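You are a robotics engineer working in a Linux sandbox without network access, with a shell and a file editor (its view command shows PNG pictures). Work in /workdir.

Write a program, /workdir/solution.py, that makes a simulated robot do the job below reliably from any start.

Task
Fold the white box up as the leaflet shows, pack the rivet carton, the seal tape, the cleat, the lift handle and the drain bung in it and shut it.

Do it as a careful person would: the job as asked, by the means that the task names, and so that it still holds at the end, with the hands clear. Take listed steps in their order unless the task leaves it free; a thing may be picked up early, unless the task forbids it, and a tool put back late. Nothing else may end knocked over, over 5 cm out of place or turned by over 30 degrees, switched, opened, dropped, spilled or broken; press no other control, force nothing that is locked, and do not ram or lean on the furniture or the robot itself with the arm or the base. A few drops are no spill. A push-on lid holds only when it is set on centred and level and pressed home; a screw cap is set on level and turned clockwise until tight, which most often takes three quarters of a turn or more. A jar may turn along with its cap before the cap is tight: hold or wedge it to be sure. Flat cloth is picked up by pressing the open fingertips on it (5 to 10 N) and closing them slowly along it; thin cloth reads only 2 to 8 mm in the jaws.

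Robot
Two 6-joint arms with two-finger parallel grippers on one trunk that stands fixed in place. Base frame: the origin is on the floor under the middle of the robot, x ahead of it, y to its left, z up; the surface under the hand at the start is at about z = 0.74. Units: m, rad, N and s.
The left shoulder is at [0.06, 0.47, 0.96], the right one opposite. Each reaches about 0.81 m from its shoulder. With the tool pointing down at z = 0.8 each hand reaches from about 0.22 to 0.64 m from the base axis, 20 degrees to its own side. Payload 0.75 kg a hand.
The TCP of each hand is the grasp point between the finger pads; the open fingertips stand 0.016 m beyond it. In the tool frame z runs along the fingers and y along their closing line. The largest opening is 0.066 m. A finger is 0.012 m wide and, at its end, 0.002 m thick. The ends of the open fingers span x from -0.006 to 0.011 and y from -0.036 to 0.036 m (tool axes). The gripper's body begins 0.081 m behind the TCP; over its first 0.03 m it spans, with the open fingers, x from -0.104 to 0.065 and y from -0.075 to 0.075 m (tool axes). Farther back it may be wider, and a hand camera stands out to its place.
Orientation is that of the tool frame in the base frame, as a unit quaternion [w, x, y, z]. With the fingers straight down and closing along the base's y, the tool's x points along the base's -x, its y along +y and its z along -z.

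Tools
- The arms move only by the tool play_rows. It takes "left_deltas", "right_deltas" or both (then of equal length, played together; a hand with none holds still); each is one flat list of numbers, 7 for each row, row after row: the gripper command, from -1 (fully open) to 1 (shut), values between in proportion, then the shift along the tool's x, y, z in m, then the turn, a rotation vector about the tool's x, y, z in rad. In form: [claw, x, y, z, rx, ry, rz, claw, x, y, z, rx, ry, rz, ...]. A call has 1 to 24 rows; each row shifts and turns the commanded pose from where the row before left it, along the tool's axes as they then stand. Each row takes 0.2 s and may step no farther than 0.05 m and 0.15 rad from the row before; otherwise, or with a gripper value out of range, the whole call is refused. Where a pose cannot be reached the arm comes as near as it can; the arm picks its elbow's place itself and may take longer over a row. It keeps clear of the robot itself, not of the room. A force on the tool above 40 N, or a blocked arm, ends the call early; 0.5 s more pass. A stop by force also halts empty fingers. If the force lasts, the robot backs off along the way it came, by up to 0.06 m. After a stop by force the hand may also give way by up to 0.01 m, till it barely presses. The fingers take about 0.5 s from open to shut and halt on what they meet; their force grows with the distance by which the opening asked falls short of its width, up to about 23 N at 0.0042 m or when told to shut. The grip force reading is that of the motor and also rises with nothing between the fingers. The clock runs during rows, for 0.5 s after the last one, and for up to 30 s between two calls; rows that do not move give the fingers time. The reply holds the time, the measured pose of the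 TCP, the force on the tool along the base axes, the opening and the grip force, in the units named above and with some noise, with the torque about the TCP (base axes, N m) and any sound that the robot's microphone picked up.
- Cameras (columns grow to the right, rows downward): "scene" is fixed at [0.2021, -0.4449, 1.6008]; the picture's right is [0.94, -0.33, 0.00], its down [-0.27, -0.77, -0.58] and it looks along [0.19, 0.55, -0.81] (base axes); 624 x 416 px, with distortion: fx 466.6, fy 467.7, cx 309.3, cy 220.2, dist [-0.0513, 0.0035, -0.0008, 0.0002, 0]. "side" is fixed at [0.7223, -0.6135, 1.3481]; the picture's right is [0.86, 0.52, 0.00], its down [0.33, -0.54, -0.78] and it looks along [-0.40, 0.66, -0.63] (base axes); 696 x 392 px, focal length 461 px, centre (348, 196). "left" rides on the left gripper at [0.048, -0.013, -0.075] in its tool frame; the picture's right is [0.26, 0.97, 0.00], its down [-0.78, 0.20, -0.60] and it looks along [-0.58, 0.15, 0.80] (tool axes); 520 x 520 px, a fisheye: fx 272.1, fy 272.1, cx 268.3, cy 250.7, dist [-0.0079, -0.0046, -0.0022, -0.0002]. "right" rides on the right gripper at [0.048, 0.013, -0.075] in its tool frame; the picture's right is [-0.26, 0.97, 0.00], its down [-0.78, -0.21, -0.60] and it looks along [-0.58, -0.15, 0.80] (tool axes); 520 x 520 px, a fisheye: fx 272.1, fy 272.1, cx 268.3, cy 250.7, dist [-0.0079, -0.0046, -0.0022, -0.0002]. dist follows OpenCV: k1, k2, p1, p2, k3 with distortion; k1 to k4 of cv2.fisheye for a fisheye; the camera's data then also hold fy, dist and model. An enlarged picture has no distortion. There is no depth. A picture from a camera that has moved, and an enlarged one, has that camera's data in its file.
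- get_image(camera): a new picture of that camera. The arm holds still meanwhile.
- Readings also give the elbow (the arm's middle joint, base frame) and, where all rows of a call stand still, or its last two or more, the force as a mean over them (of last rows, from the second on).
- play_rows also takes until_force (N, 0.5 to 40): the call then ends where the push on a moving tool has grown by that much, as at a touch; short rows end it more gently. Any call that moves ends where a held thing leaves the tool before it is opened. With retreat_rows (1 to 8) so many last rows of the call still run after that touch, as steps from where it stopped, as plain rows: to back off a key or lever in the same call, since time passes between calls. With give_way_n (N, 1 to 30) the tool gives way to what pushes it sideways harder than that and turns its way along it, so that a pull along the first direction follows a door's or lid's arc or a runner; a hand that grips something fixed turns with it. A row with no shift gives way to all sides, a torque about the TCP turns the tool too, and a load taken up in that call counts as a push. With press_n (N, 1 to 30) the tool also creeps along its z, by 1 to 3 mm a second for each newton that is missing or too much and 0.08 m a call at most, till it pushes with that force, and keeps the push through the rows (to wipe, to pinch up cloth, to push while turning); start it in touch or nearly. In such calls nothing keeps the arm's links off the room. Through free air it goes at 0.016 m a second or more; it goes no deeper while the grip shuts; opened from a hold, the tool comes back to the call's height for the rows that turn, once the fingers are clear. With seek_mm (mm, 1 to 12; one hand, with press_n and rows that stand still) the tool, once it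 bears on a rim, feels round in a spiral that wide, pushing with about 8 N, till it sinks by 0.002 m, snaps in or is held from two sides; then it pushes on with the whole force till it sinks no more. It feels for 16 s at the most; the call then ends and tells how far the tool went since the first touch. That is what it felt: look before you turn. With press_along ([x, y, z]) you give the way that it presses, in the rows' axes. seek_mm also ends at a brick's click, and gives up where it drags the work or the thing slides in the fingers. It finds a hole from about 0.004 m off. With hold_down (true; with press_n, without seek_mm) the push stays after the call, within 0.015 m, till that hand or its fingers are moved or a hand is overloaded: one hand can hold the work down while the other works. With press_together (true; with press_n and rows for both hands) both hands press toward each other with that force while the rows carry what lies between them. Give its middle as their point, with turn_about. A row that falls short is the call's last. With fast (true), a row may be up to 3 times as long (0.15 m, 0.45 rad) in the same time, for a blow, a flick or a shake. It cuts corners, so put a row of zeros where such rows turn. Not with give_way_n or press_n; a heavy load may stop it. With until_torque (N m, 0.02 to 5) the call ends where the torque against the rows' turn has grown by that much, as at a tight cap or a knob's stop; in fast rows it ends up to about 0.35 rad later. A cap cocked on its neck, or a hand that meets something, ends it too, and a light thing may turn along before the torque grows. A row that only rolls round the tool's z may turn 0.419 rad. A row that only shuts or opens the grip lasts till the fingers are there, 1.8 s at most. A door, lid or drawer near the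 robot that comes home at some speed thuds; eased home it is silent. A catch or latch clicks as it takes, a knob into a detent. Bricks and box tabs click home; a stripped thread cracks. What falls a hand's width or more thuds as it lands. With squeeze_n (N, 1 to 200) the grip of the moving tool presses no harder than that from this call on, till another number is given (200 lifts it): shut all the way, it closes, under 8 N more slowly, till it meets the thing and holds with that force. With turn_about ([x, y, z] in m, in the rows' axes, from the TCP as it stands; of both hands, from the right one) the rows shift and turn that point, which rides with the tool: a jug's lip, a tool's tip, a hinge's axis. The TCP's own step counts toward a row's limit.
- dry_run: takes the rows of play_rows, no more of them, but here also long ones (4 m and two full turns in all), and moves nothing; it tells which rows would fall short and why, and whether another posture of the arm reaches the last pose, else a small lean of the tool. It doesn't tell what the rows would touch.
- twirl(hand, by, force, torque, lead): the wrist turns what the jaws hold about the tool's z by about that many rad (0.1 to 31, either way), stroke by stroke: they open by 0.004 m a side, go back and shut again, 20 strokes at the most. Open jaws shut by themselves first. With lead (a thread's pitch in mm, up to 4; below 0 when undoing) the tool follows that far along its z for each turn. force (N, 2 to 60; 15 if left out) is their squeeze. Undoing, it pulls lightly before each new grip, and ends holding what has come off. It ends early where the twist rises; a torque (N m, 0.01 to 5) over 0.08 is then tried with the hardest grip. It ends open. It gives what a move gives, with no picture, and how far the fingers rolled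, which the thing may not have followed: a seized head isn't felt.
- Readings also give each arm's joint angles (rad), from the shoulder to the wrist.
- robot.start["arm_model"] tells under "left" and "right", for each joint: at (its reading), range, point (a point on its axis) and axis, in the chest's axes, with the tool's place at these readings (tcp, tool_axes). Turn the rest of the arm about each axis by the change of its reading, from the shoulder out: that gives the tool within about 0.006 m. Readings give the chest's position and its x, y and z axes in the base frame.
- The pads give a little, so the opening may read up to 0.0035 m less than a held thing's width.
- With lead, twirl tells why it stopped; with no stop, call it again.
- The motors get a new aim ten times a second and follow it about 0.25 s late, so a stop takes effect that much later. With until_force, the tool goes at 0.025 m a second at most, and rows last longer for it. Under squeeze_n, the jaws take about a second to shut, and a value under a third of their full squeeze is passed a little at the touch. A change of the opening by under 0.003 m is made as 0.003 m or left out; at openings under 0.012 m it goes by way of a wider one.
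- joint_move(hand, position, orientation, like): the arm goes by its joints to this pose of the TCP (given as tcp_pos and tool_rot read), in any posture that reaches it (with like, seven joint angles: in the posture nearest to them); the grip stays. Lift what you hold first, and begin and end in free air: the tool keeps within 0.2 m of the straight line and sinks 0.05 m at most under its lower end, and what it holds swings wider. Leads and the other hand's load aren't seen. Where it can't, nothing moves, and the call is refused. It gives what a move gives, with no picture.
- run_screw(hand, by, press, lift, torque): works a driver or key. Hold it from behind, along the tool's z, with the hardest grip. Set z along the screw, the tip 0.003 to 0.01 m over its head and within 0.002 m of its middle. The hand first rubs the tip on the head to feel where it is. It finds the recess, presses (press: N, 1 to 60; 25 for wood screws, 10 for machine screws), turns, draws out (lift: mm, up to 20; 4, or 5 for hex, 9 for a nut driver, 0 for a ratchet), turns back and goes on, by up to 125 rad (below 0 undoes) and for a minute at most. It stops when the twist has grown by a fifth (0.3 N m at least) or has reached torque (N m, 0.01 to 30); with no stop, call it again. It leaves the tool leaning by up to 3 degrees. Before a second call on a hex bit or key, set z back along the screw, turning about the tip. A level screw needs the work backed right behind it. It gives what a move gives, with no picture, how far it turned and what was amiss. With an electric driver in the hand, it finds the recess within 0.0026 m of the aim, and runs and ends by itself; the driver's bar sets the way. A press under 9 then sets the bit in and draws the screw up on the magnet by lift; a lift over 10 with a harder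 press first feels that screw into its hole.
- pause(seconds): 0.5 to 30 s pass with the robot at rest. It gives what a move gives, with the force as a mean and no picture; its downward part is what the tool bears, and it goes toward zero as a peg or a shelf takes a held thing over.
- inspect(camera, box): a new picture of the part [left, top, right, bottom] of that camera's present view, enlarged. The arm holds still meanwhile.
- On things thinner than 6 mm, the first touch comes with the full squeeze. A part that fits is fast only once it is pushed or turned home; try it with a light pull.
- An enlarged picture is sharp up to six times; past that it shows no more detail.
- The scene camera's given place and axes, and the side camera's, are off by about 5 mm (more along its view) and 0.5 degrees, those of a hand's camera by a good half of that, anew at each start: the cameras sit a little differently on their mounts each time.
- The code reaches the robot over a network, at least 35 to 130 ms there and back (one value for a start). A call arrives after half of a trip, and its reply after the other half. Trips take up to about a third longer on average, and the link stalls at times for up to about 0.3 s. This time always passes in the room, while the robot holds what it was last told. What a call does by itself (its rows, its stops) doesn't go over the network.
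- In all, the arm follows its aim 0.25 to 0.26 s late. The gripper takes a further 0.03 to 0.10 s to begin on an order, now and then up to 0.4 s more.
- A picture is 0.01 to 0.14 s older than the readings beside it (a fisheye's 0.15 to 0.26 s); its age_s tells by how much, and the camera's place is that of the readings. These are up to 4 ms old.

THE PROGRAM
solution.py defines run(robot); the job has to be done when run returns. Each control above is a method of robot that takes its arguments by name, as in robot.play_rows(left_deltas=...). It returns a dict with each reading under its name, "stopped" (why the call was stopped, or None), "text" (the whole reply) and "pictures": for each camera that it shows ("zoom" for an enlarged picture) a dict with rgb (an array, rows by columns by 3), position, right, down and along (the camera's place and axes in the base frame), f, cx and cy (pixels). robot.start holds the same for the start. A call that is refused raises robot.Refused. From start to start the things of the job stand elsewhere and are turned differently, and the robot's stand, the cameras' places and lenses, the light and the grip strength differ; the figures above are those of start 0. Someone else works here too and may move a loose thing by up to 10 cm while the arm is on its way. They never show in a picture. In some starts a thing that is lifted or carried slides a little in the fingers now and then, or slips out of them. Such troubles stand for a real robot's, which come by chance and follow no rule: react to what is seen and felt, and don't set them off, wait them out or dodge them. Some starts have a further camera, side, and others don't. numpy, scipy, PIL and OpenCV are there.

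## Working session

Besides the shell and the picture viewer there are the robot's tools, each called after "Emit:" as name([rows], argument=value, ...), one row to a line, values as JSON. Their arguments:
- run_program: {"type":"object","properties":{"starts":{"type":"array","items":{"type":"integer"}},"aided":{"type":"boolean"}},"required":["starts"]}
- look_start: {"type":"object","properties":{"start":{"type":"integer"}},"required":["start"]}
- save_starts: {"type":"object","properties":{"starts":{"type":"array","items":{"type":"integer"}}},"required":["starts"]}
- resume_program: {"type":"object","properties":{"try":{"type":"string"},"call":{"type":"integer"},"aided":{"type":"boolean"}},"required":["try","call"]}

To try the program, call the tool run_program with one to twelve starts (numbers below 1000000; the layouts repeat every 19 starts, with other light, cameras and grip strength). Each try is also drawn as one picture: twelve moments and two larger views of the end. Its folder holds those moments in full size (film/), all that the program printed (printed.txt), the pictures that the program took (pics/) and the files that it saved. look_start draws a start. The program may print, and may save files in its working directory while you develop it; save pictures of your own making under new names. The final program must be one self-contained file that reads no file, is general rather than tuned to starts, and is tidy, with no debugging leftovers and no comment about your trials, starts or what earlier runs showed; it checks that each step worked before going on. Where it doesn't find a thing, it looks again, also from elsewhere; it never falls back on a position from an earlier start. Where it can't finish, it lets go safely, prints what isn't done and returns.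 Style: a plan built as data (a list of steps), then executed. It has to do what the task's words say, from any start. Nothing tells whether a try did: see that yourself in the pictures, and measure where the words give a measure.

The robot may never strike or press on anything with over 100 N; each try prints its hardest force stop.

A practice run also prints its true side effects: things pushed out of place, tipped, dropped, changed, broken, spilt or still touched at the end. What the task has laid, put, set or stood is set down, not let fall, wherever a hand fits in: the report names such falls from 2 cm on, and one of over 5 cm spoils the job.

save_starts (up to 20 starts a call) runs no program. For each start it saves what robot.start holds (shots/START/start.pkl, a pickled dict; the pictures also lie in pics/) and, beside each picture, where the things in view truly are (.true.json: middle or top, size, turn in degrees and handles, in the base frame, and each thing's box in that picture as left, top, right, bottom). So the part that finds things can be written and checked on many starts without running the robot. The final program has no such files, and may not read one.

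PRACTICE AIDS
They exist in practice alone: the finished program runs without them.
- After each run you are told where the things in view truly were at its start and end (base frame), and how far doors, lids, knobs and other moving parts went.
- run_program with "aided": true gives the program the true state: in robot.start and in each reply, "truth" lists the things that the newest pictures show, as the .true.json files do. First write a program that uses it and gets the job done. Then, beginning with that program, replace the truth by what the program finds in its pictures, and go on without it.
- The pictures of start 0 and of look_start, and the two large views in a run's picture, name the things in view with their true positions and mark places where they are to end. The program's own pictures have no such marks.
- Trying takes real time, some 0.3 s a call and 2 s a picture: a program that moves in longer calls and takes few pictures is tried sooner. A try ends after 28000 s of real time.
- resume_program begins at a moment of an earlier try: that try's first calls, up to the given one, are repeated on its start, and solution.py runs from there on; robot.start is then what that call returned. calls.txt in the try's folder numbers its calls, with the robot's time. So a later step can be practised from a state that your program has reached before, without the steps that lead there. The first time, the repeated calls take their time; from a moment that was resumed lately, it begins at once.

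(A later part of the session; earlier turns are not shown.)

```bash
cd /workdir && cat > /tmp/p.py <<'EOF'
exec(open('dev/ed.py').read())
ed('moves','-UP, 90 * s, gap','-UP, 90, gap')
ed('job','''        self.hold(pin(self.box, -10, -160, 35, 80, 18) if end < 0 else pin(self.box, -10, -100, 38, 80, 18))
''','''        self.slide(lambda box: [{"left": ear_push(box, k, e, 0)[::8], "right": pin(box, -10, -130 + 30 * e, 38, 80)}
                                for k in SIDES for e in (-1, 1)])
        self.hold(pin(self.box, -10, -130 + 30 * end, 38, 80, 18))
''','''        best = merit(now, -1), now
''','''        best = merit(now, -1), now
        if best[0] > 0.001:
            return self.box.copy()
''','''best[1] * [1000, 1000, 57.3])''','''best[1] * [1000, 1000, 57.3], round(box_room(best[1]) * 1000), [why(**p) for p in paths(placed(best[1]))])''')
open('dev/devtools.py','a').write('''
def why(**paths):
    paths = {h: p if isinstance(p, list) else [p] for h, p in paths.items()}
    return '%d %s@%d' % min((round(v * 1000), n, k) for k in range(max(map(len, paths.values()))) for n, v in JOB.rig.rooms(**{h: p[min(k, len(p) - 1)] for h, p in paths.items()}).items())
''')
EOF
python3 /tmp/p.py; python3 dev/mk.py e10 021 29; python3 dev/dry.py
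```

```text
place 1 [315. 199.  18.] 25 ['15 left joints@1', '6 left joints@0', '11 right joints@0']
slid [0. 0. 0.]
  ?? jump right start_side
== 
== side
place -8 [420. 187. -10.] 25 ['-2 left joints@1', '-3 left deck@0', '6 right joints@0']
slid [0. 0. 0.]
  ?? call 64 (-1, 'right joints', 11) start_side>hold>press>go
  ?? call 65 (-2, 'right joints', 0) start_side>hold>press
  ?? call 66 (-4, 'the other arm', 9) start_side>go
  ?? call 67 (-3, 'left deck', 0) start_side
  ?? call 69 (-2, 'right joints', 0) start_side>lift
  ?? call 71 (-2, 'left joints', 4) start_side
== side
place 2 [375. 213.   2.] 52 ['9 right joints@0', '10 right joints@0', '7 left joints@0', '10 right joints@0']
slid [0. 0. 0.]
== ear
== ear
== ear
== ear
place 2 [360. 154.  -4.] 57 ['14 right joints@0', '6 right joints@1']
slid [0. 0. 0.]
== front
== end
cpu 6
```

```bash
cd /workdir && cat > /tmp/p.py <<'EOF'
exec(open('dev/ed.py').read())
ed('job','-70 * s, -100, 38, 90 - 10 * s','-15 * s, -160, 38, 85')
EOF
python3 /tmp/p.py; python3 dev/mk.py e10 021 29; python3 dev/dry.py | grep -v slid
```

```text
place 1 [315. 199.  18.] 25 ['15 left joints@1', '6 left joints@0', '11 right joints@0']
  ?? jump right start_side
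== 
== side
place -2 [405. 213.   2.] 63 ['2 left joints@1', '2 the other arm@0', '6 right joints@0']
  ?? call 69 (-2, 'the other arm', 1) start_side>lift
== side
place 3 [375. 213.   2.] 52 ['9 right joints@0', '10 right joints@0', '7 left joints@0', '10 right joints@0']
== ear
== ear
== ear
== ear
place 2 [360. 154.  -4.] 57 ['14 right joints@0', '6 right joints@1']
== front
== end
cpu 5
```

Emit:
resume_program(try="021_start8", call=29, aided=true)

```text
start 8: the program ran to its end; ended at 201 s after 76 calls; force stops 0; side effects: kit box inner is still touched; picture: runs/030_start8/film.png
truly, at the start (base frame, m): white box middle [0.414, 0.066, 0.741], turned -7.0 degrees; rivet carton middle [0.511, -0.313, 0.75], turned 100.0 degrees; white box inside top [0.415, 0.068, 0.743], turned -7.0 degrees; seal tape middle [0.511, -0.202, 0.749], turned 89.0 degrees; cleat middle [0.635, -0.118, 0.749], turned 175.0 degrees; lift handle middle [0.582, -0.198, 0.75], turned 102.0 degrees; drain bung middle [0.419, -0.19, 0.75], turned 17.0 degrees; lamp rocker middle [0.37, -0.38, 0.759], turned -87.0 degrees; voltmeter middle [0.455, -0.395, 0.754], turned -86.0 degrees; lamp rocker middle [0.37, -0.436, 0.759], turned -94.0 degrees; cube relay middle [0.53, -0.405, 0.758], turned -85.0 degrees; power outlet barrel middle [0.455, -0.47, 0.76], turned -90.0 degrees; lamp rocker middle [0.37, -0.492, 0.759], turned -88.0 degrees; white box left side middle [0.289, 0.081, 0.741], turned to 0.0 degrees (shut 90.0, open 0.0); cube relay middle [0.53, -0.471, 0.758], turned -93.0 degrees; white box left front ear middle [0.277, -0.021, 0.741], turned to -0.0 degrees (shut 90.0, open 0.0)
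truly, at the end (base frame, m): white box middle [0.42, 0.215, 0.742], turned 0.0 degrees; rivet carton middle [0.511, -0.313, 0.75], turned 100.0 degrees; white box inside top [0.42, 0.216, 0.743], turned 0.0 degrees; seal tape middle [0.511, -0.202, 0.749], turned 89.0 degrees; cleat middle [0.635, -0.118, 0.749], turned 175.0 degrees; lift handle middle [0.582, -0.198, 0.75], turned 102.0 degrees; drain bung middle [0.419, -0.19, 0.75], turned 17.0 degrees; white box inner wall middle [0.421, 0.058, 0.741], turned to 0.1 degrees (shut 90.0, open 0.0); white box left front ear middle [0.295, 0.112, 0.742], turned to -0.0 degrees (shut 90.0, open 0.0); white box wall top middle [0.421, 0.086, 0.741], turned to -0.0 degrees (shut 90.0, open 0.0); white box front wall middle [0.421, 0.113, 0.742], turned to -0.0 degrees (shut 90.0, open 0.0); white box right front ear middle [0.527, 0.113, 0.766], turned to -1.1 degrees (shut 90.0, open 0.0); white box left side middle [0.294, 0.214, 0.742], turned to 0.3 degrees (shut 90.0, open 0.0); white box right side middle [0.526, 0.215, 0.766], turned to 80.1 degrees (shut 90.0, open 0.0); white box left back ear middle [0.294, 0.315, 0.742], turned to 0.0 degrees (shut 90.0, open 0.0); leaflet middle [0.69, 0.139, 0.873], turned -98.0 degrees
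truly, parts that move: white box left side turns from 90 (shut) to 0 (open) degrees: 0 at the start, 0 to 0.3 on the way, 0.3 at the end; white box left front ear turns from 90 (shut) to 0 (open) degrees: -0 at the start, -0 to -0 on the way, -0 at the end; white box inner wall turns from 90 (shut) to 0 (open) degrees: -0 at the start, -0 to 0.1 on the way, 0.1 at the end; white box left lid wing turns from 90 (shut) to 0 (open) degrees: 0 at the start, 0 to 0.1 on the way, 0.1 at the end; white box wall top turns from 90 (shut) to 0 (open) degrees: -0 at the start, -0.1 to 0.1 on the way, -0 at the end; white box lid flap turns from 90 (shut) to 0 (open) degrees: 0 at the start, 0 to 0.1 on the way, 0.1 at the end; white box lid turns from 90 (shut) to 0 (open) degrees: 0 at the start, 0 to 0 on the way, 0 at the end; white box back wall turns from 90 (shut) to 0 (open) degrees: -0 at the start, -0 to -0 on the way, -0 at the end
```

```bash
cd /workdir && bash dev/o.sh
```

```text
runs/030_start8
place 1 [315. 199.  18.] 25 ['15 left joints@1', '6 left joints@0', '11 right joints@0']
    seen 38 box off [ 4 -3  2] 0
slid [-22.   -4.5   2.5]
    seen 47 box off [ 4 -4  2] 1
slid [-5.8  1.9  0.6]
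    seen 51 box off [ 4 -3  2] 0
52 in | l [ 125.4 -128.8    1.2] e[-2.4  2.8  1.2] F[  6.1 -12.7   3. ] g49.3
53 shut | l [ 124.3 -128.8    0.7] e[1.1 3.2 0.7] F[ 3.2 -3.1  4.4] g35.4
    pic 57 box off [-4 -7  2] 3 far=46 ffe=-3
    seen 63 box off [ 4 -3  2] 0 far=20
== snap 63  t=102.4
68 over | l [ 47.2 -10.1  25. ] e[ 5.4 -0.1  3.1] F[1.2 2.2 6.9] g60.2
    pic 69 box off [ 4 -3  1] 0 far=138 fbe=-5 ffe=-5
    seen 73 box off [ 4 -3  2] -0 far=80
76 over | l [ 48.  -10.   25.8] e[6.2 0.  4. ] F[2.4 0.1 6.8] g60.2
    pic 77 box off [ 4 -3  1] -0 far=136 fbe=-3 ffe=-2
    seen 81 box off [ 4 -4  2] -0 far=80
84 over | l [47.5 -9.4 25.5] e[5.8 0.6 3.7] F[1.6 0.7 7.4] g59.8
    pic 85 box off [ 4 -4  1] -0 far=137 fbe=-4 ffe=-4
    seen 89 box off [ 4 -4  2] -0 far=81
== snap 89 side t=169.1
place -2 [405. 213.   2.] 60 ['2 left joints@1', '2 the other arm@0', '6 right joints@0']
    seen 99 box off [ 4 -2  2] 0
slid [-0.5  1.9 -1.8]
    seen 103 box off [ 3 -3  2] 0 far=80
104 in | l [-132.8 -130.2   -0. ] e[-5.   1.4 -0. ] F[  2.9 -12.3  -1. ] g50.0
105 shut | l [-128.  -127.4    0.4] e[-4.8  4.6  0.4] F[-7.5 12.  13.2] g29.2
  File "solution.py", line 1165, in run
    try: experiment(JOB)
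  File "solution.py", line 1218, in experiment
    j.start_side(-1); j.raise_side(-1,45); snap('side')
  File "solution.py", line 1049, in start_side
    raise Trouble("the ear was not pinched")
<run_path>.Trouble: the ear was not pinched

== snap 105 end t=201.0
```

```bash
cd /workdir
cat > /tmp/p.py <<'EOF'
exec(open('dev/ed.py').read())
put('job','''
    def start_side(self, s):
        """Pinch the side's front ear by its edges and roll it up, so that the side stays off the table."""
        rig, name = self.rig, SIDES[s]

        def skim(box, u, v):
            return ear_pinch(box, s, u, v, 50, 0).but(UP * 0.001)

        self.slide(lambda box: [{"left": [skim(box, 106, -144)] + ear_roll(box, s, (25, 48))},
                                {"left": [side_push(box, s, 19, 10), side_push(box, s, 150)],
                                 "right": pin(box, -10, -100, 38, 80)}])
        self.park("right")
        self.go("left", skim(self.box, 106, -144), 0.014)
        self.watch(["left"])
        rig.move(speed=0.03, left=[skim(self.box, 106, -144), skim(self.box, 102, -143)])
        rig.settle("left", 0.001, (1, 0, 1))
        show("edge", "left")
        rig.move(speed=0.03, left=skim(self.box, 102, -129.5))
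        show("in", "left")
        rig.move(speed=0.03, left=rig.goal["left"].but(push=-5 * UP))
        rig.move(rest=2, left=ear_pinch(self.box, s, 104, -130.5).but(gap=0.03))
        show("shut", "left")
        if rig.gap("left") < 0.033:
            raise Trouble("the ear was not pinched")
        self.box.t[:2, 3] += (rig.tip("left")[:3, 3] - ear_pinch(self.box, s).p)[:2]
        rig.move(speed=0.06, left=ear_roll(self.box, s, (8, 18, 28, 38, 48)))
        peek()
        rig.move(speed=0.06, rest=1, left=ear_roll(self.box, s, (38, 28)) + [ear_roll(self.box, s, [22])[0].but(gap=0.048)])
        self.box[name] = 20
        self.go("left", side_push(self.box, s, 20, 12), 0.05)
        self.watch(["scene", "left"], 0.008, loose=[name])
''')
put('moves','''
def ear_pinch(box, s, u=105.2, v=-132, gap=36, force=5):
    """The jaws across the end of a flat front ear, the inner finger at u, in the slit beside it."""
    return at(box, (s * (u + gap / 2), v, 0), -UP, 90, gap, -force * UP)
''')
ed('job','''np.linspace(start, 148, 10)])
        rig.wait(seconds)
        show("over", "left"), peek()
''','''np.linspace(start, 170, 10)])
        for _ in range(seconds):
            rig.wait(3)
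            show("over", "left"), peek()
''','''self.watch(["scene", "left"], loose=[name], play=20)''','''self.watch(["scene", "left"], loose=[name, name + " front ear", name + " back ear"], play=20)''')
ed('e10','''    j.start_side(1); snap('')
    for t in (5,10,20): j.raise_side(1,t)
''','''    j.raise_side(1,3)
''','-1,45','-1,3')
EOF
python3 /tmp/p.py; python3 dev/mk.py e10 030 63; python3 dev/dry.py | grep -v 'slid\|=='
```

```text
place 0 [410. 227.  -2.] 67 ['5 left joints@2', '4 right joints@0']
place 3 [375. 227.   0.] 59 ['7 right joints@0', '8 right joints@0', '7 right joints@0', '8 right joints@0']
place 2 [360. 154.  -4.] 57 ['14 right joints@0', '6 right joints@1']
cpu 5
```

Emit:
resume_program(try="030_start8", call=63, aided=true)

```text
start 8: the program ran to its end; ended at 238 s after 76 calls; force stops 1, the hardest at 42 N; side effects: kit box front is still touched; kit box left back ear is still touched; picture: runs/031_start8/film.png
truly, at the start (base frame, m): white box middle [0.414, 0.066, 0.741], turned -7.0 degrees; rivet carton middle [0.511, -0.313, 0.75], turned 100.0 degrees; white box inside top [0.415, 0.068, 0.743], turned -7.0 degrees; seal tape middle [0.511, -0.202, 0.749], turned 89.0 degrees; cleat middle [0.635, -0.118, 0.749], turned 175.0 degrees; lift handle middle [0.582, -0.198, 0.75], turned 102.0 degrees; drain bung middle [0.419, -0.19, 0.75], turned 17.0 degrees; lamp rocker middle [0.37, -0.38, 0.759], turned -87.0 degrees; voltmeter middle [0.455, -0.395, 0.754], turned -86.0 degrees; lamp rocker middle [0.37, -0.436, 0.759], turned -94.0 degrees; cube relay middle [0.53, -0.405, 0.758], turned -85.0 degrees; power outlet barrel middle [0.455, -0.47, 0.76], turned -90.0 degrees; lamp rocker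 middle [0.37, -0.492, 0.759], turned -88.0 degrees; white box left side middle [0.289, 0.081, 0.741], turned to 0.0 degrees (shut 90.0, open 0.0); cube relay middle [0.53, -0.471, 0.758], turned -93.0 degrees; white box left front ear middle [0.277, -0.021, 0.741], turned to -0.0 degrees (shut 90.0, open 0.0)
truly, at the end (base frame, m): white box middle [0.391, 0.214, 0.743], turned 0.0 degrees; rivet carton middle [0.511, -0.313, 0.75], turned 100.0 degrees; white box inside top [0.391, 0.216, 0.745], turned 0.0 degrees; seal tape middle [0.511, -0.202, 0.749], turned 89.0 degrees; cleat middle [0.635, -0.118, 0.749], turned 175.0 degrees; lift handle middle [0.582, -0.198, 0.75], turned 102.0 degrees; drain bung middle [0.419, -0.19, 0.75], turned 17.0 degrees; white box front wall middle [0.391, 0.113, 0.741], turned to 1.2 degrees (shut 90.0, open 0.0); white box wall top middle [0.391, 0.085, 0.742], turned to 0.2 degrees (shut 90.0, open 0.0); white box left back ear middle [0.308, 0.314, 0.762], turned to 7.5 degrees (shut 90.0, open 0.0); white box inner wall middle [0.391, 0.058, 0.742], turned to 0.0 degrees (shut 90.0, open 0.0); white box left front ear middle [0.293, 0.116, 0.77], turned to -34.1 degrees (shut 90.0, open 0.0); white box left lid wing middle [0.275, 0.414, 0.742], turned to 0.2 degrees (shut 90.0, open 0.0); white box left side middle [0.305, 0.214, 0.762], turned to 130.0 degrees (shut 90.0, open 0.0); white box back wall middle [0.391, 0.315, 0.743], turned to -5.1 degrees (shut 90.0, open 0.0); white box right front ear middle [0.498, 0.112, 0.765], turned to -5.9 degrees (shut 90.0, open 0.0)
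truly, parts that move: white box left side turns from 90 (shut) to 0 (open) degrees: 0 at the start, 0 to 159.4 on the way, 130 at the end; white box left front ear turns from 90 (shut) to 0 (open) degrees: -0 at the start, -68.5 to -0 on the way, -34.1 at the end; white box inner wall turns from 90 (shut) to 0 (open) degrees: -0 at the start, -0 to 0.1 on the way, 0 at the end; white box left lid wing turns from 90 (shut) to 0 (open) degrees: 0 at the start, 0 to 0.2 on the way, 0.2 at the end; white box wall top turns from 90 (shut) to 0 (open) degrees: -0 at the start, -0.1 to 0.2 on the way, 0.2 at the end; white box lid flap turns from 90 (shut) to 0 (open) degrees: 0 at the start, 0 to 0.1 on the way, 0.1 at the end; white box lid turns from 90 (shut) to 0 (open) degrees: 0 at the start, 0 to 0 on the way, -0 at the end; white box back wall turns from 90 (shut) to 0 (open) degrees: -0 at the start, -5.1 to -0 on the way, -5.1 at the end
```

```bash
cd /workdir && bash dev/o.sh
```

```text
runs/031_start8
68 over | l [ 48.9 -13.3  18.8] e[12.6 -3.3  9.6] F[ 3.1  2.1 16.6] g60.2
    pic 69 box off [ 3 -3  1] 0 far=143 fbe=-15 ffe=-15
70 over | l [ 48.7 -13.3  18.5] e[12.4 -3.3  9.3] F[ 3.2  1.6 15.1] g60.2
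    pic 71 box off [ 3 -3  1] 0 far=144 fbe=-18 ffe=-17
72 over | l [ 48.5 -13.3  18.4] e[12.2 -3.3  9.2] F[ 3.2  1.4 14.7] g60.2
    pic 73 box off [ 3 -3  1] 0 far=145 fbe=-20 ffe=-19
    seen 77 box off [ 3 -3  2] -0 far=86 fbe=-6 ffe=-6
== snap 77 side t=127.4
place 0 [410. 227.  -2.] 63 ['5 left joints@2', '4 right joints@0']
    seen 87 box off [ 4 -2  2] -0 fbe=-6 ffe=-6
slid [ 0.4  1.4 -2.3]
    seen 90 box off [ 4 -2  2] -0 far=85 ffe=-6
91 edge | l [-127.7 -143.1    1.2] e[-0.7 -0.1  0.2] F[-3.   4.1  1.1] g49.6
92 in | l [-127.4 -129.7    1.4] e[-0.4 -0.2  0.4] F[ 2.4 -4.9 -2.6] g49.6
94 shut | l [-125.2 -130.4    0.3] e[-3.2  0.1  0.3] F[-5.7  5.7 10.2] g35.0
    pic 96 box off [15 -8  1] -3 far=85 ffe=-6 near=46 nfe=-2
    seen 101 box off [ 4 -2  2] -0 far=85 near=19
106 over | l [-40.1 -12.9  17.8] e[-3.8 -2.9  8.6] F[-12.2   6.5  25.2] g61.9
    pic 107 box off [ 8 -3  1] -0 far=85 ffe=-6 nbe=-33 near=150 nfe=-32
108 over | l [-39.1 -13.2  15.2] e[-2.8 -3.2  6. ] F[-9.4  4.8 19.9] g61.2
    pic 109 box off [ 8 -3  1] -0 far=85 ffe=-6 nbe=-54 near=156 nfe=-54
110 over | l [-38.5 -13.   13.3] e[-2.2 -3.   4.1] F[-7.1  4.  13.1] g60.9
    pic 111 box off [ 8 -3  1] -0 far=85 ffe=-6 nbe=-69 near=159 nfe=-68
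    seen 115 box off [ 5 -2  2] 0 far=85 ffe=-6 nbe=-34 near=94 nfe=-34
== snap 115 side t=196.7
place 2 [375. 220.   0.] 57 ['6 the other arm@0', '9 right joints@0', '7 right joints@0', '9 right joints@0']
    seen 125 box off [ 5 -1  2] -0 ffe=-6 nbe=-34 nfe=-34
slid [-5.6  7.7  0.7]
    seen 134 box off [ 4 -2  2] -0 fbe=-6 ffe=-6 nbe=-34 nfe=-34
slid [-4.5 -0.6 -0.3]
  !! call 139 ['stopped in row 14 (left hand): the force on the tool passed its limit at 42 N (the readings are from after the stop); the commanded pose is now the measured one'] stopped in 
  File "solution.py", line 1020, in fold_ear
    rig.move(speed=0.07, rest=2, left=path)
  File "solution.py", line 1206, in move_checked
    return _move(self, speed, rest, trims, squeeze, **paths)
  File "solution.py", line 734, in move
    raise Trouble(self.reply["stopped"] or "a hand could not reach")
<run_path>.Trouble: stopped in row 14 (left hand): the force on the tool passed its limit at 42 N (the readings are from after the stop); the commanded pose is now the measured one

== snap 139 end t=238.0
```

```bash
cd /workdir
cat > /tmp/p.py <<'EOF'
exec(open('dev/ed.py').read())
ed('vision','''    def copy(self):
        other = Box(0, 0, 0)
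        other.t, other.angles = self.t.copy(), self.angles.copy()
''','''    def copy(self, angles=()):
        other = Box(0, 0, 0)
        other.t, other.angles = self.t.copy(), self.angles.copy()
        for name in angles:
            other[name] = angles[name]
''')
cut('moves','ear_push')
put('moves','''
def grip(box, name, u, v, heading, camera, gap=0):
    """The jaws across a panel's faces; place (mm) and the fingers' heading are those on the flat blank."""
    t = box.frames()[0][INDEX[name]]
    r = aim(level(heading), x=level(heading + 90 * camera))
    return Goal(t[:3, :3] @ [u, v, 0] / 1000 + t[:3, 3], t[:3, :3] @ r, gap / 1000)


def ear_name(s, end):
    return SIDES[s] + (" back ear" if end > 0 else " front ear")


def ear_turn(box, s, end, camera, angles):
    name = ear_name(s, end)
    return [grip(box.copy({SIDES[s]: 88, name: a}), name, 127 * s, 114 * end, 90 + 90 * s, camera) for a in angles]
''')
put('job','''
    def fold_ear(self, s, end):
        rig, name = self.rig, ear_name(s, end)

        def hands(box, s, end):
            return rig.roomiest({"left": ear_turn(box, s, end, camera, (-30, 30, 90, 155)),
                                 "right": pin(box, -10 - 40 * s * (end < 0), -130 + 35 * end, 38, 85, 12)} for camera in (1, -1))

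        self.slide(lambda box: [hands(box, s, end)])
        self.hold(hands(self.box, s, end)["right"])
        camera = max((1, -1), key=lambda c: rig.room(left=ear_turn(self.box, s, end, c, (-30, 30, 90, 155)), right=rig.goal["right"]))
        path = ear_turn(self.box, s, end, camera, np.linspace(self.box[name], 155, 12))
        self.go("left", path[0].but(gap=0.03), 0.035)
        rig.move(left=path[0].but(gap=0.03))
        rig.move(rest=1, left=path[0])
        rig.move(speed=0.07, left=path)
        rig.wait(3)
        show(name, "left"), peek()
        path = ear_turn(self.box, s, end, camera, (140, 120, 105, 90))
        rig.move(speed=0.07, rest=1, left=path + [path[-1].but(gap=0.025)])
        self.lift("left")
        self.box[name] = 88
        self.watch(["scene", "left"], loose=[name, SIDES[s]], play=20)
''')
ed('e10','''    j.raise_side(1,3)
    snap('side')
    j.start_side(-1); j.raise_side(-1,3); snap('side')
''','')
EOF
python3 /tmp/p.py; python3 dev/mk.py e10 031 115; python3 dev/dry.py | grep -v 'slid'
```

```text
place 1 [405.  81.  16.] 14 ['6 left joints@3']
== ear
== ear
place 1 [395. 239.   2.] 70 ['6 left joints@0']
== ear
place -7 [395. 239.   2.] 70 ['-7 the other arm@1']
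  ?? call 148 (-14, 'the other arm', 4) fold_ear>hold>press>go
  ?? call 149 (-7, 'the other arm', 0) fold_ear>hold>press
  ?? call 153 (-8, 'the other arm', 5) fold_ear
== ear
place 2 [365. 154.  -6.] 68 ['12 right joints@0', '6 right joints@1']
== front
== end
cpu 6
```

```bash
cd /workdir && cat > /tmp/a.py <<'EOF'
exec(open('dev/off.py').read())
for x,y,a in ((.41,.227,0),(.37,.2,0),(.36,.16,0)):
  b=Box(x,y,np.radians(a)); print(x,y)
  for s,e in ((-1,1),(1,1),(1,-1),(-1,-1)):
    for c in (1,-1):
        P=ear_turn(b,s,e,c,(-30,30,60,90,120,155))
        if rig.room(left=P)>-.02: print(' ',s,e,c,why(left=P),'|',[round(min(rig.rooms(left=g,right=pin(b,u,-165,t,h))['the other arm'] for g in P)*1000) for u,t,h in ((-50,38,85),(0,38,85),(60,38,85),(60,38,110),(0,45,110),(-50,38,60))])
EOF
python3 /tmp/a.py
```

```text
0.41 0.227
  -1 1 -1 left joints 16@0, left deck 26@0, left things 80@4 | [53, 62, 88, 95, 86, 46]
  1 1 -1 left things -8@0, left joints 24@0, left deck 79@0 | [144, 121, 107, 104, 130, 151]
  1 -1 1 left things -10@0, left joints 0@0, left deck 79@0 | [39, 7, -6, -11, 13, 42]
  -1 -1 1 left deck 26@0, left joints 30@5, left things 75@0 | [-12, -8, -9, -8, -13, -13]
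0.37 0.2
  -1 1 -1 left joints 6@0, left deck 15@0, left things 94@3 | [53, 62, 88, 94, 86, 46]
  1 1 -1 left things 9@0, left joints 29@0, left deck 79@0 | [144, 121, 107, 99, 130, 151]
  1 -1 1 left things 6@0, left joints 6@0, left deck 79@0 | [39, 7, -6, -12, 13, 42]
  -1 -1 1 left deck 15@0, left joints 30@5, left things 66@1 | [-12, -8, -9, -6, -13, -13]
0.36 0.16
  -1 1 -1 left joints -3@0, left deck 5@0, left things 100@3 | [53, 62, 88, 94, 86, 46]
  1 1 -1 left things 14@0, left joints 28@5, left deck 79@0 | [144, 121, 107, 99, 130, 151]
  1 -1 1 left joints -2@0, left things 27@0, left deck 79@0 | [39, 7, -6, -12, 13, 42]
  -1 -1 1 left deck 5@0, left joints 29@1, left things 47@1 | [-12, -8, -9, -6, -13, -13]
```

```bash
cd /workdir && cat > /tmp/a.py <<'EOF'
exec(open('dev/off.py').read())
for x,y,a in ((.41,.227,0),(.37,.2,0)):
  b=Box(x,y,np.radians(a)); print(x,y)
  P=ear_turn(b,-1,-1,1,(-30,30,45,60,75,90,120,155)); res=[]
  for u,v,t,h,c in itertools.product((50,70),(-165,),(30,38,45),(60,85,110,130),(180,90,135,-135)):
     g=pin(b,u,v,t,h,gap=50 if c==180 else 0,camera=c); res.append((round(rig.room(left=P,right=g)*1000),u,v,t,h,c,why(left=P,right=g)))
  for r in sorted(res)[::-1][:4]: print(r)
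EOF
python3 /tmp/a.py
```

```text
0.41 0.227
(4, 70, -165, 38, 60, 90, 'right things 4@0, right joints 7@0, the other arm 16@3')
(4, 50, -165, 38, 85, 90, 'right joints 4@0, right things 4@0, the other arm 5@2')
(3, 70, -165, 30, 60, 90, 'right joints 3@0, the other arm 8@2, right things 16@0')
(0, 70, -165, 38, 85, 135, 'right joints 0@0, the other arm 7@2, right things 7@0')
0.37 0.2
(9, 70, -165, 30, 85, 90, 'right joints 9@0, right things 12@0, the other arm 15@3')
(8, 70, -165, 30, 60, 90, 'the other arm 8@2, right things 11@0, right joints 13@0')
(5, 50, -165, 38, 110, 135, 'right joints 5@0, the other arm 7@3, right things 7@0')
(4, 70, -165, 38, 85, 135, 'right things 4@0, the other arm 7@2, right joints 11@0')
```

```bash
cd /workdir && cat > /tmp/p.py <<'EOF'
exec(open('dev/ed.py').read())
put('rig','''
    def roomiest(self, options, enough=0.005):
        """The first of the options (paths by hand) that has room enough, else the one with most."""
        best = (-1, None)
        for paths in options:
            best = max(best, (self.room(**paths), paths), key=lambda pair: pair[0])
            if best[0] > enough:
                break
        return best[1]
''')
put('moves','''
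def ear_turn(box, s, end, angles):
    name = ear_name(s, end)
    return [grip(box.copy({SIDES[s]: 88, name: a}), name, 127 * s, 114 * end, 90 + 90 * s, -end) for a in angles]


def front_pins(box):
    """Ways for the right hand to hold the blank down by its flat front."""
    return [pin(box, -10, -100, 38, 80, 16), pin(box, -50, -165, 38, 85, 14), pin(box, 70, -165, 32, 80, 14, 0, 90)]
''')
put('job','''
    def fold_ear(self, s, end):
        rig, name = self.rig, ear_name(s, end)

        def hands(box):
            path = ear_turn(box, s, end, np.linspace(box[name], 155, 10))
            return rig.roomiest({"left": path, "right": goal} for goal in front_pins(box))

        self.slide(lambda box: [hands(box)])
        self.hold(hands(self.box)["right"])
        path = hands(self.box)["left"]
        self.go("left", path[0].but(gap=0.03), 0.035)
        rig.move(left=path[0].but(gap=0.03))
        rig.move(rest=1, left=path[0])
        rig.move(speed=0.07, left=path)
        rig.wait(3)
        show(name, "left"), peek()
        path = ear_turn(self.box, s, end, (140, 120, 105, 90))
        rig.move(speed=0.07, rest=1, left=path + [path[-1].but(gap=0.025)])
        self.lift("left")
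        self.box[name] = 88
        self.watch(["scene", "left"], loose=[name, SIDES[s]], play=20)
''')
EOF
python3 /tmp/p.py; python3 dev/mk.py e10 031 115; python3 dev/dry.py | grep -v 'slid'
```

```text
== ear
== ear
place 3 [400. 234.  -2.] 74 ['7 left joints@0']
== ear
  ?? call 143 (-5, 'the other arm', 12) fold_ear>hold>press>go
== ear
place 2 [385. 140.  -6.] 67 ['12 left joints@0', '7 right joints@1']
== front
== end
cpu 4
```

Emit:
resume_program(try="031_start8", call=115, aided=true)

```text
start 8: the program ran to its end; ended at 410 s after 108 calls; force stops 0; side effects: kit box inner is still touched; picture: runs/032_start8/film.png
truly, at the start (base frame, m): white box middle [0.414, 0.066, 0.741], turned -7.0 degrees; rivet carton middle [0.511, -0.313, 0.75], turned 100.0 degrees; white box inside top [0.415, 0.068, 0.743], turned -7.0 degrees; seal tape middle [0.511, -0.202, 0.749], turned 89.0 degrees; cleat middle [0.635, -0.118, 0.749], turned 175.0 degrees; lift handle middle [0.582, -0.198, 0.75], turned 102.0 degrees; drain bung middle [0.419, -0.19, 0.75], turned 17.0 degrees; lamp rocker middle [0.37, -0.38, 0.759], turned -87.0 degrees; voltmeter middle [0.455, -0.395, 0.754], turned -86.0 degrees; lamp rocker middle [0.37, -0.436, 0.759], turned -94.0 degrees; cube relay middle [0.53, -0.405, 0.758], turned -85.0 degrees; power outlet barrel middle [0.455, -0.47, 0.76], turned -90.0 degrees; lamp rocker middle [0.37, -0.492, 0.759], turned -88.0 degrees; white box left side middle [0.289, 0.081, 0.741], turned to 0.0 degrees (shut 90.0, open 0.0); cube relay middle [0.53, -0.471, 0.758], turned -93.0 degrees; white box left front ear middle [0.277, -0.021, 0.741], turned to -0.0 degrees (shut 90.0, open 0.0)
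truly, at the end (base frame, m): white box middle [0.423, 0.217, 0.742], turned -12.0 degrees; rivet carton middle [0.511, -0.313, 0.75], turned 100.0 degrees; white box inside top [0.424, 0.218, 0.743], turned -12.0 degrees; seal tape middle [0.511, -0.202, 0.749], turned 89.0 degrees; cleat middle [0.635, -0.118, 0.749], turned 175.0 degrees; lift handle middle [0.582, -0.198, 0.75], turned 102.0 degrees; drain bung middle [0.419, -0.19, 0.75], turned 17.0 degrees; white box inner wall middle [0.404, 0.122, 0.811], turned to 24.4 degrees (shut 90.0, open 0.0); white box wall top middle [0.402, 0.114, 0.785], turned to 32.9 degrees (shut 90.0, open 0.0); white box front wall middle [0.405, 0.128, 0.762], turned to 54.5 degrees (shut 90.0, open 0.0); white box left front ear middle [0.336, 0.159, 0.767], turned to 87.4 degrees (shut 90.0, open 0.0); white box right front ear middle [0.481, 0.129, 0.768], turned to 88.1 degrees (shut 90.0, open 0.0); white box left side middle [0.323, 0.237, 0.766], turned to 87.8 degrees (shut 90.0, open 0.0); white box right side middle [0.524, 0.196, 0.766], turned to 86.0 degrees (shut 90.0, open 0.0); white box left back ear middle [0.365, 0.305, 0.767], turned to 87.6 degrees (shut 90.0, open 0.0); white box right back ear middle [0.513, 0.274, 0.768], turned to 87.0 degrees (shut 90.0, open 0.0)
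truly, parts that move: white box left side turns from 90 (shut) to 0 (open) degrees: 0 at the start, 0 to 159.4 on the way, 87.8 at the end; white box left front ear turns from 90 (shut) to 0 (open) degrees: -0 at the start, -68.5 to 153.1 on the way, 87.4 at the end; white box right side turns from 90 (shut) to 0 (open) degrees: 19.5 at the start, 19.5 to 144.7 on the way, 86 at the end; white box right front ear turns from 90 (shut) to 0 (open) degrees: -0.5 at the start, -19.1 to 154.5 on the way, 88.1 at the end; white box right back ear turns from 90 (shut) to 0 (open) degrees: 0 at the start, -19.5 to 153.6 on the way, 87 at the end; white box front wall turns from 90 (shut) to 0 (open) degrees: 0 at the start, -4.7 to 91.3 on the way, 54.5 at the end; white box back wall turns from 90 (shut) to 0 (open) degrees: 0 at the start, -0.7 to 4.3 on the way, 0 at the end; white box wall top turns from 90 (shut) to 0 (open) degrees: -0.1 at the start, -0.1 to 63 on the way, 32.9 at the end
```

```bash
cd /workdir && bash dev/o.sh
```

```text
runs/032_start8
123 near back ear | l [-85.5  28.6  27.8] e[-0.4 -7.2  0.2] F[ 3.9 -6.3 -5.7] g2.0
    pic 124 box off [ 3 -6  4] 0 tilt 1 ffe=-6 front=-5 inner=3 nbe=155 near=86 nfe=-34
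    seen 128 box off [ 4 -1  2] 0 nbe=88 near=87 nfe=-34
== snap 128 ear t=221.4
136 far back ear | l [81.5 28.1 26.8] e[-3.6 -7.7 -0.8] F[-6.   0.8  0.4] g2.0
    pic 137 box off [ 3 -6  1] 0 far=86 fbe=154 ffe=-6 near=87 nfe=-34
    seen 141 box off [ 4 -1  2] -0 far=86 fbe=88 ffe=-6 near=87 nfe=-34
== snap 141 ear t=247.5
place 3 [395. 227.  -2.] 69 ['6 right joints@0']
    seen 150 box off [ 5 -2  2] -0 fbe=88 ffe=-6 nbe=88 nfe=-34
slid [-6.5  6.  -0.3]
159 far front ear | l [ 85.4 -33.9  28.8] e[0.4 1.9 1.2] F[-7.3  4.6  3.3] g2.0
    pic 160 box off [ 5 -1  2] -0 far=88 fbe=88 ffe=154 near=87 nfe=-34
    seen 164 box off [ 4 -2  2] -0 far=86 fbe=88 ffe=88 near=87 nfe=-34
== snap 164 ear t=292.8
  ?? call 165 (-5, 'the other arm', 12) fold_ear>hold>press>go
173 near front ear | l [-83.8 -38.3  29.9] e[ 1.2 -2.5  2.3] F[ 4.2 -4.8 -3.3] g2.0
    pic 174 box off [ 8 -3  3] -1 tilt 1 far=86 ffe=88 front=-4 inner=2 nbe=88 near=86 nfe=153
    seen 178 box off [ 4 -2  2] -0 far=86 ffe=88 nbe=88 near=88 nfe=88
== snap 178 ear t=324.8
place 2 [390. 140.  -8.] 55 ['11 left joints@0', '6 right joints@1']
    seen 188 box off [5 0 2] 0 fbe=87 ffe=88 nbe=88 nfe=87
slid [-5.8 -2.1  1.3]
    pic 195 box off [ 6  0 34] 0 tilt 13 far=76 fbe=87 ffe=88 nfe=87
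    pic 199 box off [ 9 13 17] -3 tilt 8 far=81 fbe=87 ffe=88 front=2 inner=2 near=88 nfe=87 top=2
    pic 202 box off [ 8 13  1] -4 fbe=87 ffe=88 front=16 inner=6 nbe=88 near=88 nfe=87 top=8
    seen 204 box off [ 5 -1  1] -0 fbe=87 ffe=88 front=16 inner=6 nbe=88 near=88 nfe=87 top=8
206 up | l [-5.5 26.6  4.9] e[-0.9  1.6 -0.4] F[-1.7  1.4 24. ] g50.7 | r [  7.6 -53.4  62.3] e[ 7.6 -5.  -1.5] F[ -2.3 -11.8   4.6] g64.6
    pic 207 box off [5 0 1] -0 fbe=87 ffe=93 front=91 nbe=88 near=88 nfe=100
    seen 210 box off [ 4 -1  1] -0 fbe=87 ffe=88 front=52 nbe=88 near=88 nfe=88
== snap 210 front t=391.9
212 40 | l [-6.  25.5  5. ] e[-0.8  1.6 -0.3] F[-1.9  2.  22.8] g50.7 | r [  2.5 -73.1  75.5] e[ 2.5 -2.3 -0.2] F[ -3.7 -12.5   2.5] g25.2
    pic 213 box off [ 5 -1  1] -0 fbe=87 ffe=96 front=91 inner=12 nbe=88 near=88 nfe=108 top=18
214 90 | l [-5.9 25.5  5. ] e[-0.7  1.6 -0.3] F[-0.9  0.2 22.6] g50.7 | r [  3.1 -61.7  54.9] e[3.1 1.3 7. ] F[-3.7 -9.8  4.4] g42.2
    pic 215 box off [ 5 -1  1] -0 fbe=87 ffe=99 front=91 inner=14 nbe=88 near=88 nfe=110 top=56
216 135 | l [-5.2 27.   4.9] e[-0.1  3.1 -0.5] F[-1.3  2.3 22. ] g50.3 | r [  4.4 -59.2  50.9] e[ 4.4  4.5 21.3] F[ -3.3 -11.1  19.2] g34.7
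    pic 217 box off [6 0 1] 1 fbe=87 ffe=99 front=91 inner=23 nbe=88 near=88 nfe=111 top=59
  ?? call 218 (-1, 'right joints', 1) lock_front
218 165 | l [-4.5 28.8  5.1] e[ 0.7  4.9 -0.2] F[-1.1  0.7 20.8] g50.3 | r [  5.9 -60.8  48.6] e[ 5.9  8.6 26. ] F[ -3.5 -13.1  17.2] g26.2
    pic 219 box off [7 2 1] 1 fbe=87 ffe=99 front=91 inner=39 nbe=88 near=88 nfe=108 top=56
221 shut | l [-3.6 28.8 57.9] e[0.9 0.  2.8] F[ 0.4 -0.2 -3.4] g50.3 | r [  6.5 -62.8  47.8] e[ 6.5 10.3 26.6] F[ 2.5  6.  10.1] g15.3
    pic 222 box off [7 6 1] 1 fbe=87 ffe=94 front=90 inner=52 nbe=88 near=88 nfe=91 top=63
  !! call 223 ['right hand out of reach, approached as far as the arm can: row 1 (row 1: the arm is stretched; short by 0.0 m and 0.052 rad)'] None
  File "solution.py", line 1133, in lock_front
    rig.move(rest=2, right=rig.goal["right"].but(gap=0.04))
  File "solution.py", line 1231, in move_checked
    return _move(self, speed, rest, trims, squeeze, **paths)
  File "solution.py", line 736, in move
    raise Trouble(self.reply["stopped"] or "a hand could not reach")
<run_path>.Trouble: a hand could not reach

== snap 223 end t=409.9
```

```bash
cd /workdir; ls dev; wc -l dev/*.py; cat dev/mk.py dev/o.sh
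```

```text
base.py
body.py
body0.py
cal0.py
devtools.py
dry.py
e1.py
e10.py
e11.py
e12.py
e13.py
e2.py
e3.py
e4.py
e5.py
e6.py
e7.py
e8.py
e9.py
ed.py
fing0.py
fing1.py
flatfit.py
geo0.py
job.py
kin0.py
load.py
mk.py
mont.py
moves.py
o.sh
off.py
parts.txt
rect0.py
rig.py
sag0.py
sag1.py
sag2.py
sag3.py
simple.py
t_top.py
t_vis.py
vision.py
   182 dev/base.py
    87 dev/body.py
    24 dev/body0.py
    27 dev/cal0.py
   109 dev/devtools.py
    17 dev/dry.py
    20 dev/e1.py
     5 dev/e10.py
    27 dev/e11.py
    12 dev/e12.py
    12 dev/e13.py
    20 dev/e2.py
    13 dev/e3.py
    16 dev/e4.py
    22 dev/e5.py
    16 dev/e6.py
    36 dev/e7.py
    30 dev/e8.py
    20 dev/e9.py
    24 dev/ed.py
    16 dev/fing0.py
    46 dev/fing1.py
    57 dev/flatfit.py
    13 dev/geo0.py
   238 dev/job.py
    18 dev/kin0.py
    14 dev/load.py
     6 dev/mk.py
    14 dev/mont.py
    97 dev/moves.py
    21 dev/off.py
    21 dev/rect0.py
   189 dev/rig.py
    12 dev/sag0.py
    32 dev/sag1.py
    16 dev/sag2.py
    13 dev/sag3.py
    35 dev/simple.py
    18 dev/t_top.py
    23 dev/t_vis.py
   342 dev/vision.py
  1960 total
import sys,base64,glob
exp=sys.argv[1]; st=''
if len(sys.argv)>2: st=base64.b64encode(open(glob.glob(f'runs/{sys.argv[2]}*/snap_{sys.argv[3]}.pkl')[0],'rb').read()).decode()
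parts=open('dev/parts.txt').read().split()
src=''.join(open(f'dev/{n}.py').read() for n in parts+['devtools',exp])+f'\nSTATE = "{st}"\n'
compile(src,'s','exec'); open('solution.py','w').write(src)
#!/bin/bash
# o.sh [cols h] [pic numbers...] : print the last run's output and make a montage
d=${D:-$(ls -d runs/* | tail -1)}; echo $d; [ -z "$Q" ] && cut -c1-${W:-190} $d/out.txt | sed -E 's/ [a-z ]+=-?0\b//g'
if [ $# -ge 2 ]; then c=$1; h=$2; shift 2; if [ $# -gt 0 ]; then f=$(for n in "$@"; do ls $d/p$(printf %03d $n)_*; done); else f=$(ls $d/p[0-9]*.jpg); fi; python3 dev/mont.py $c $h $f; fi
```

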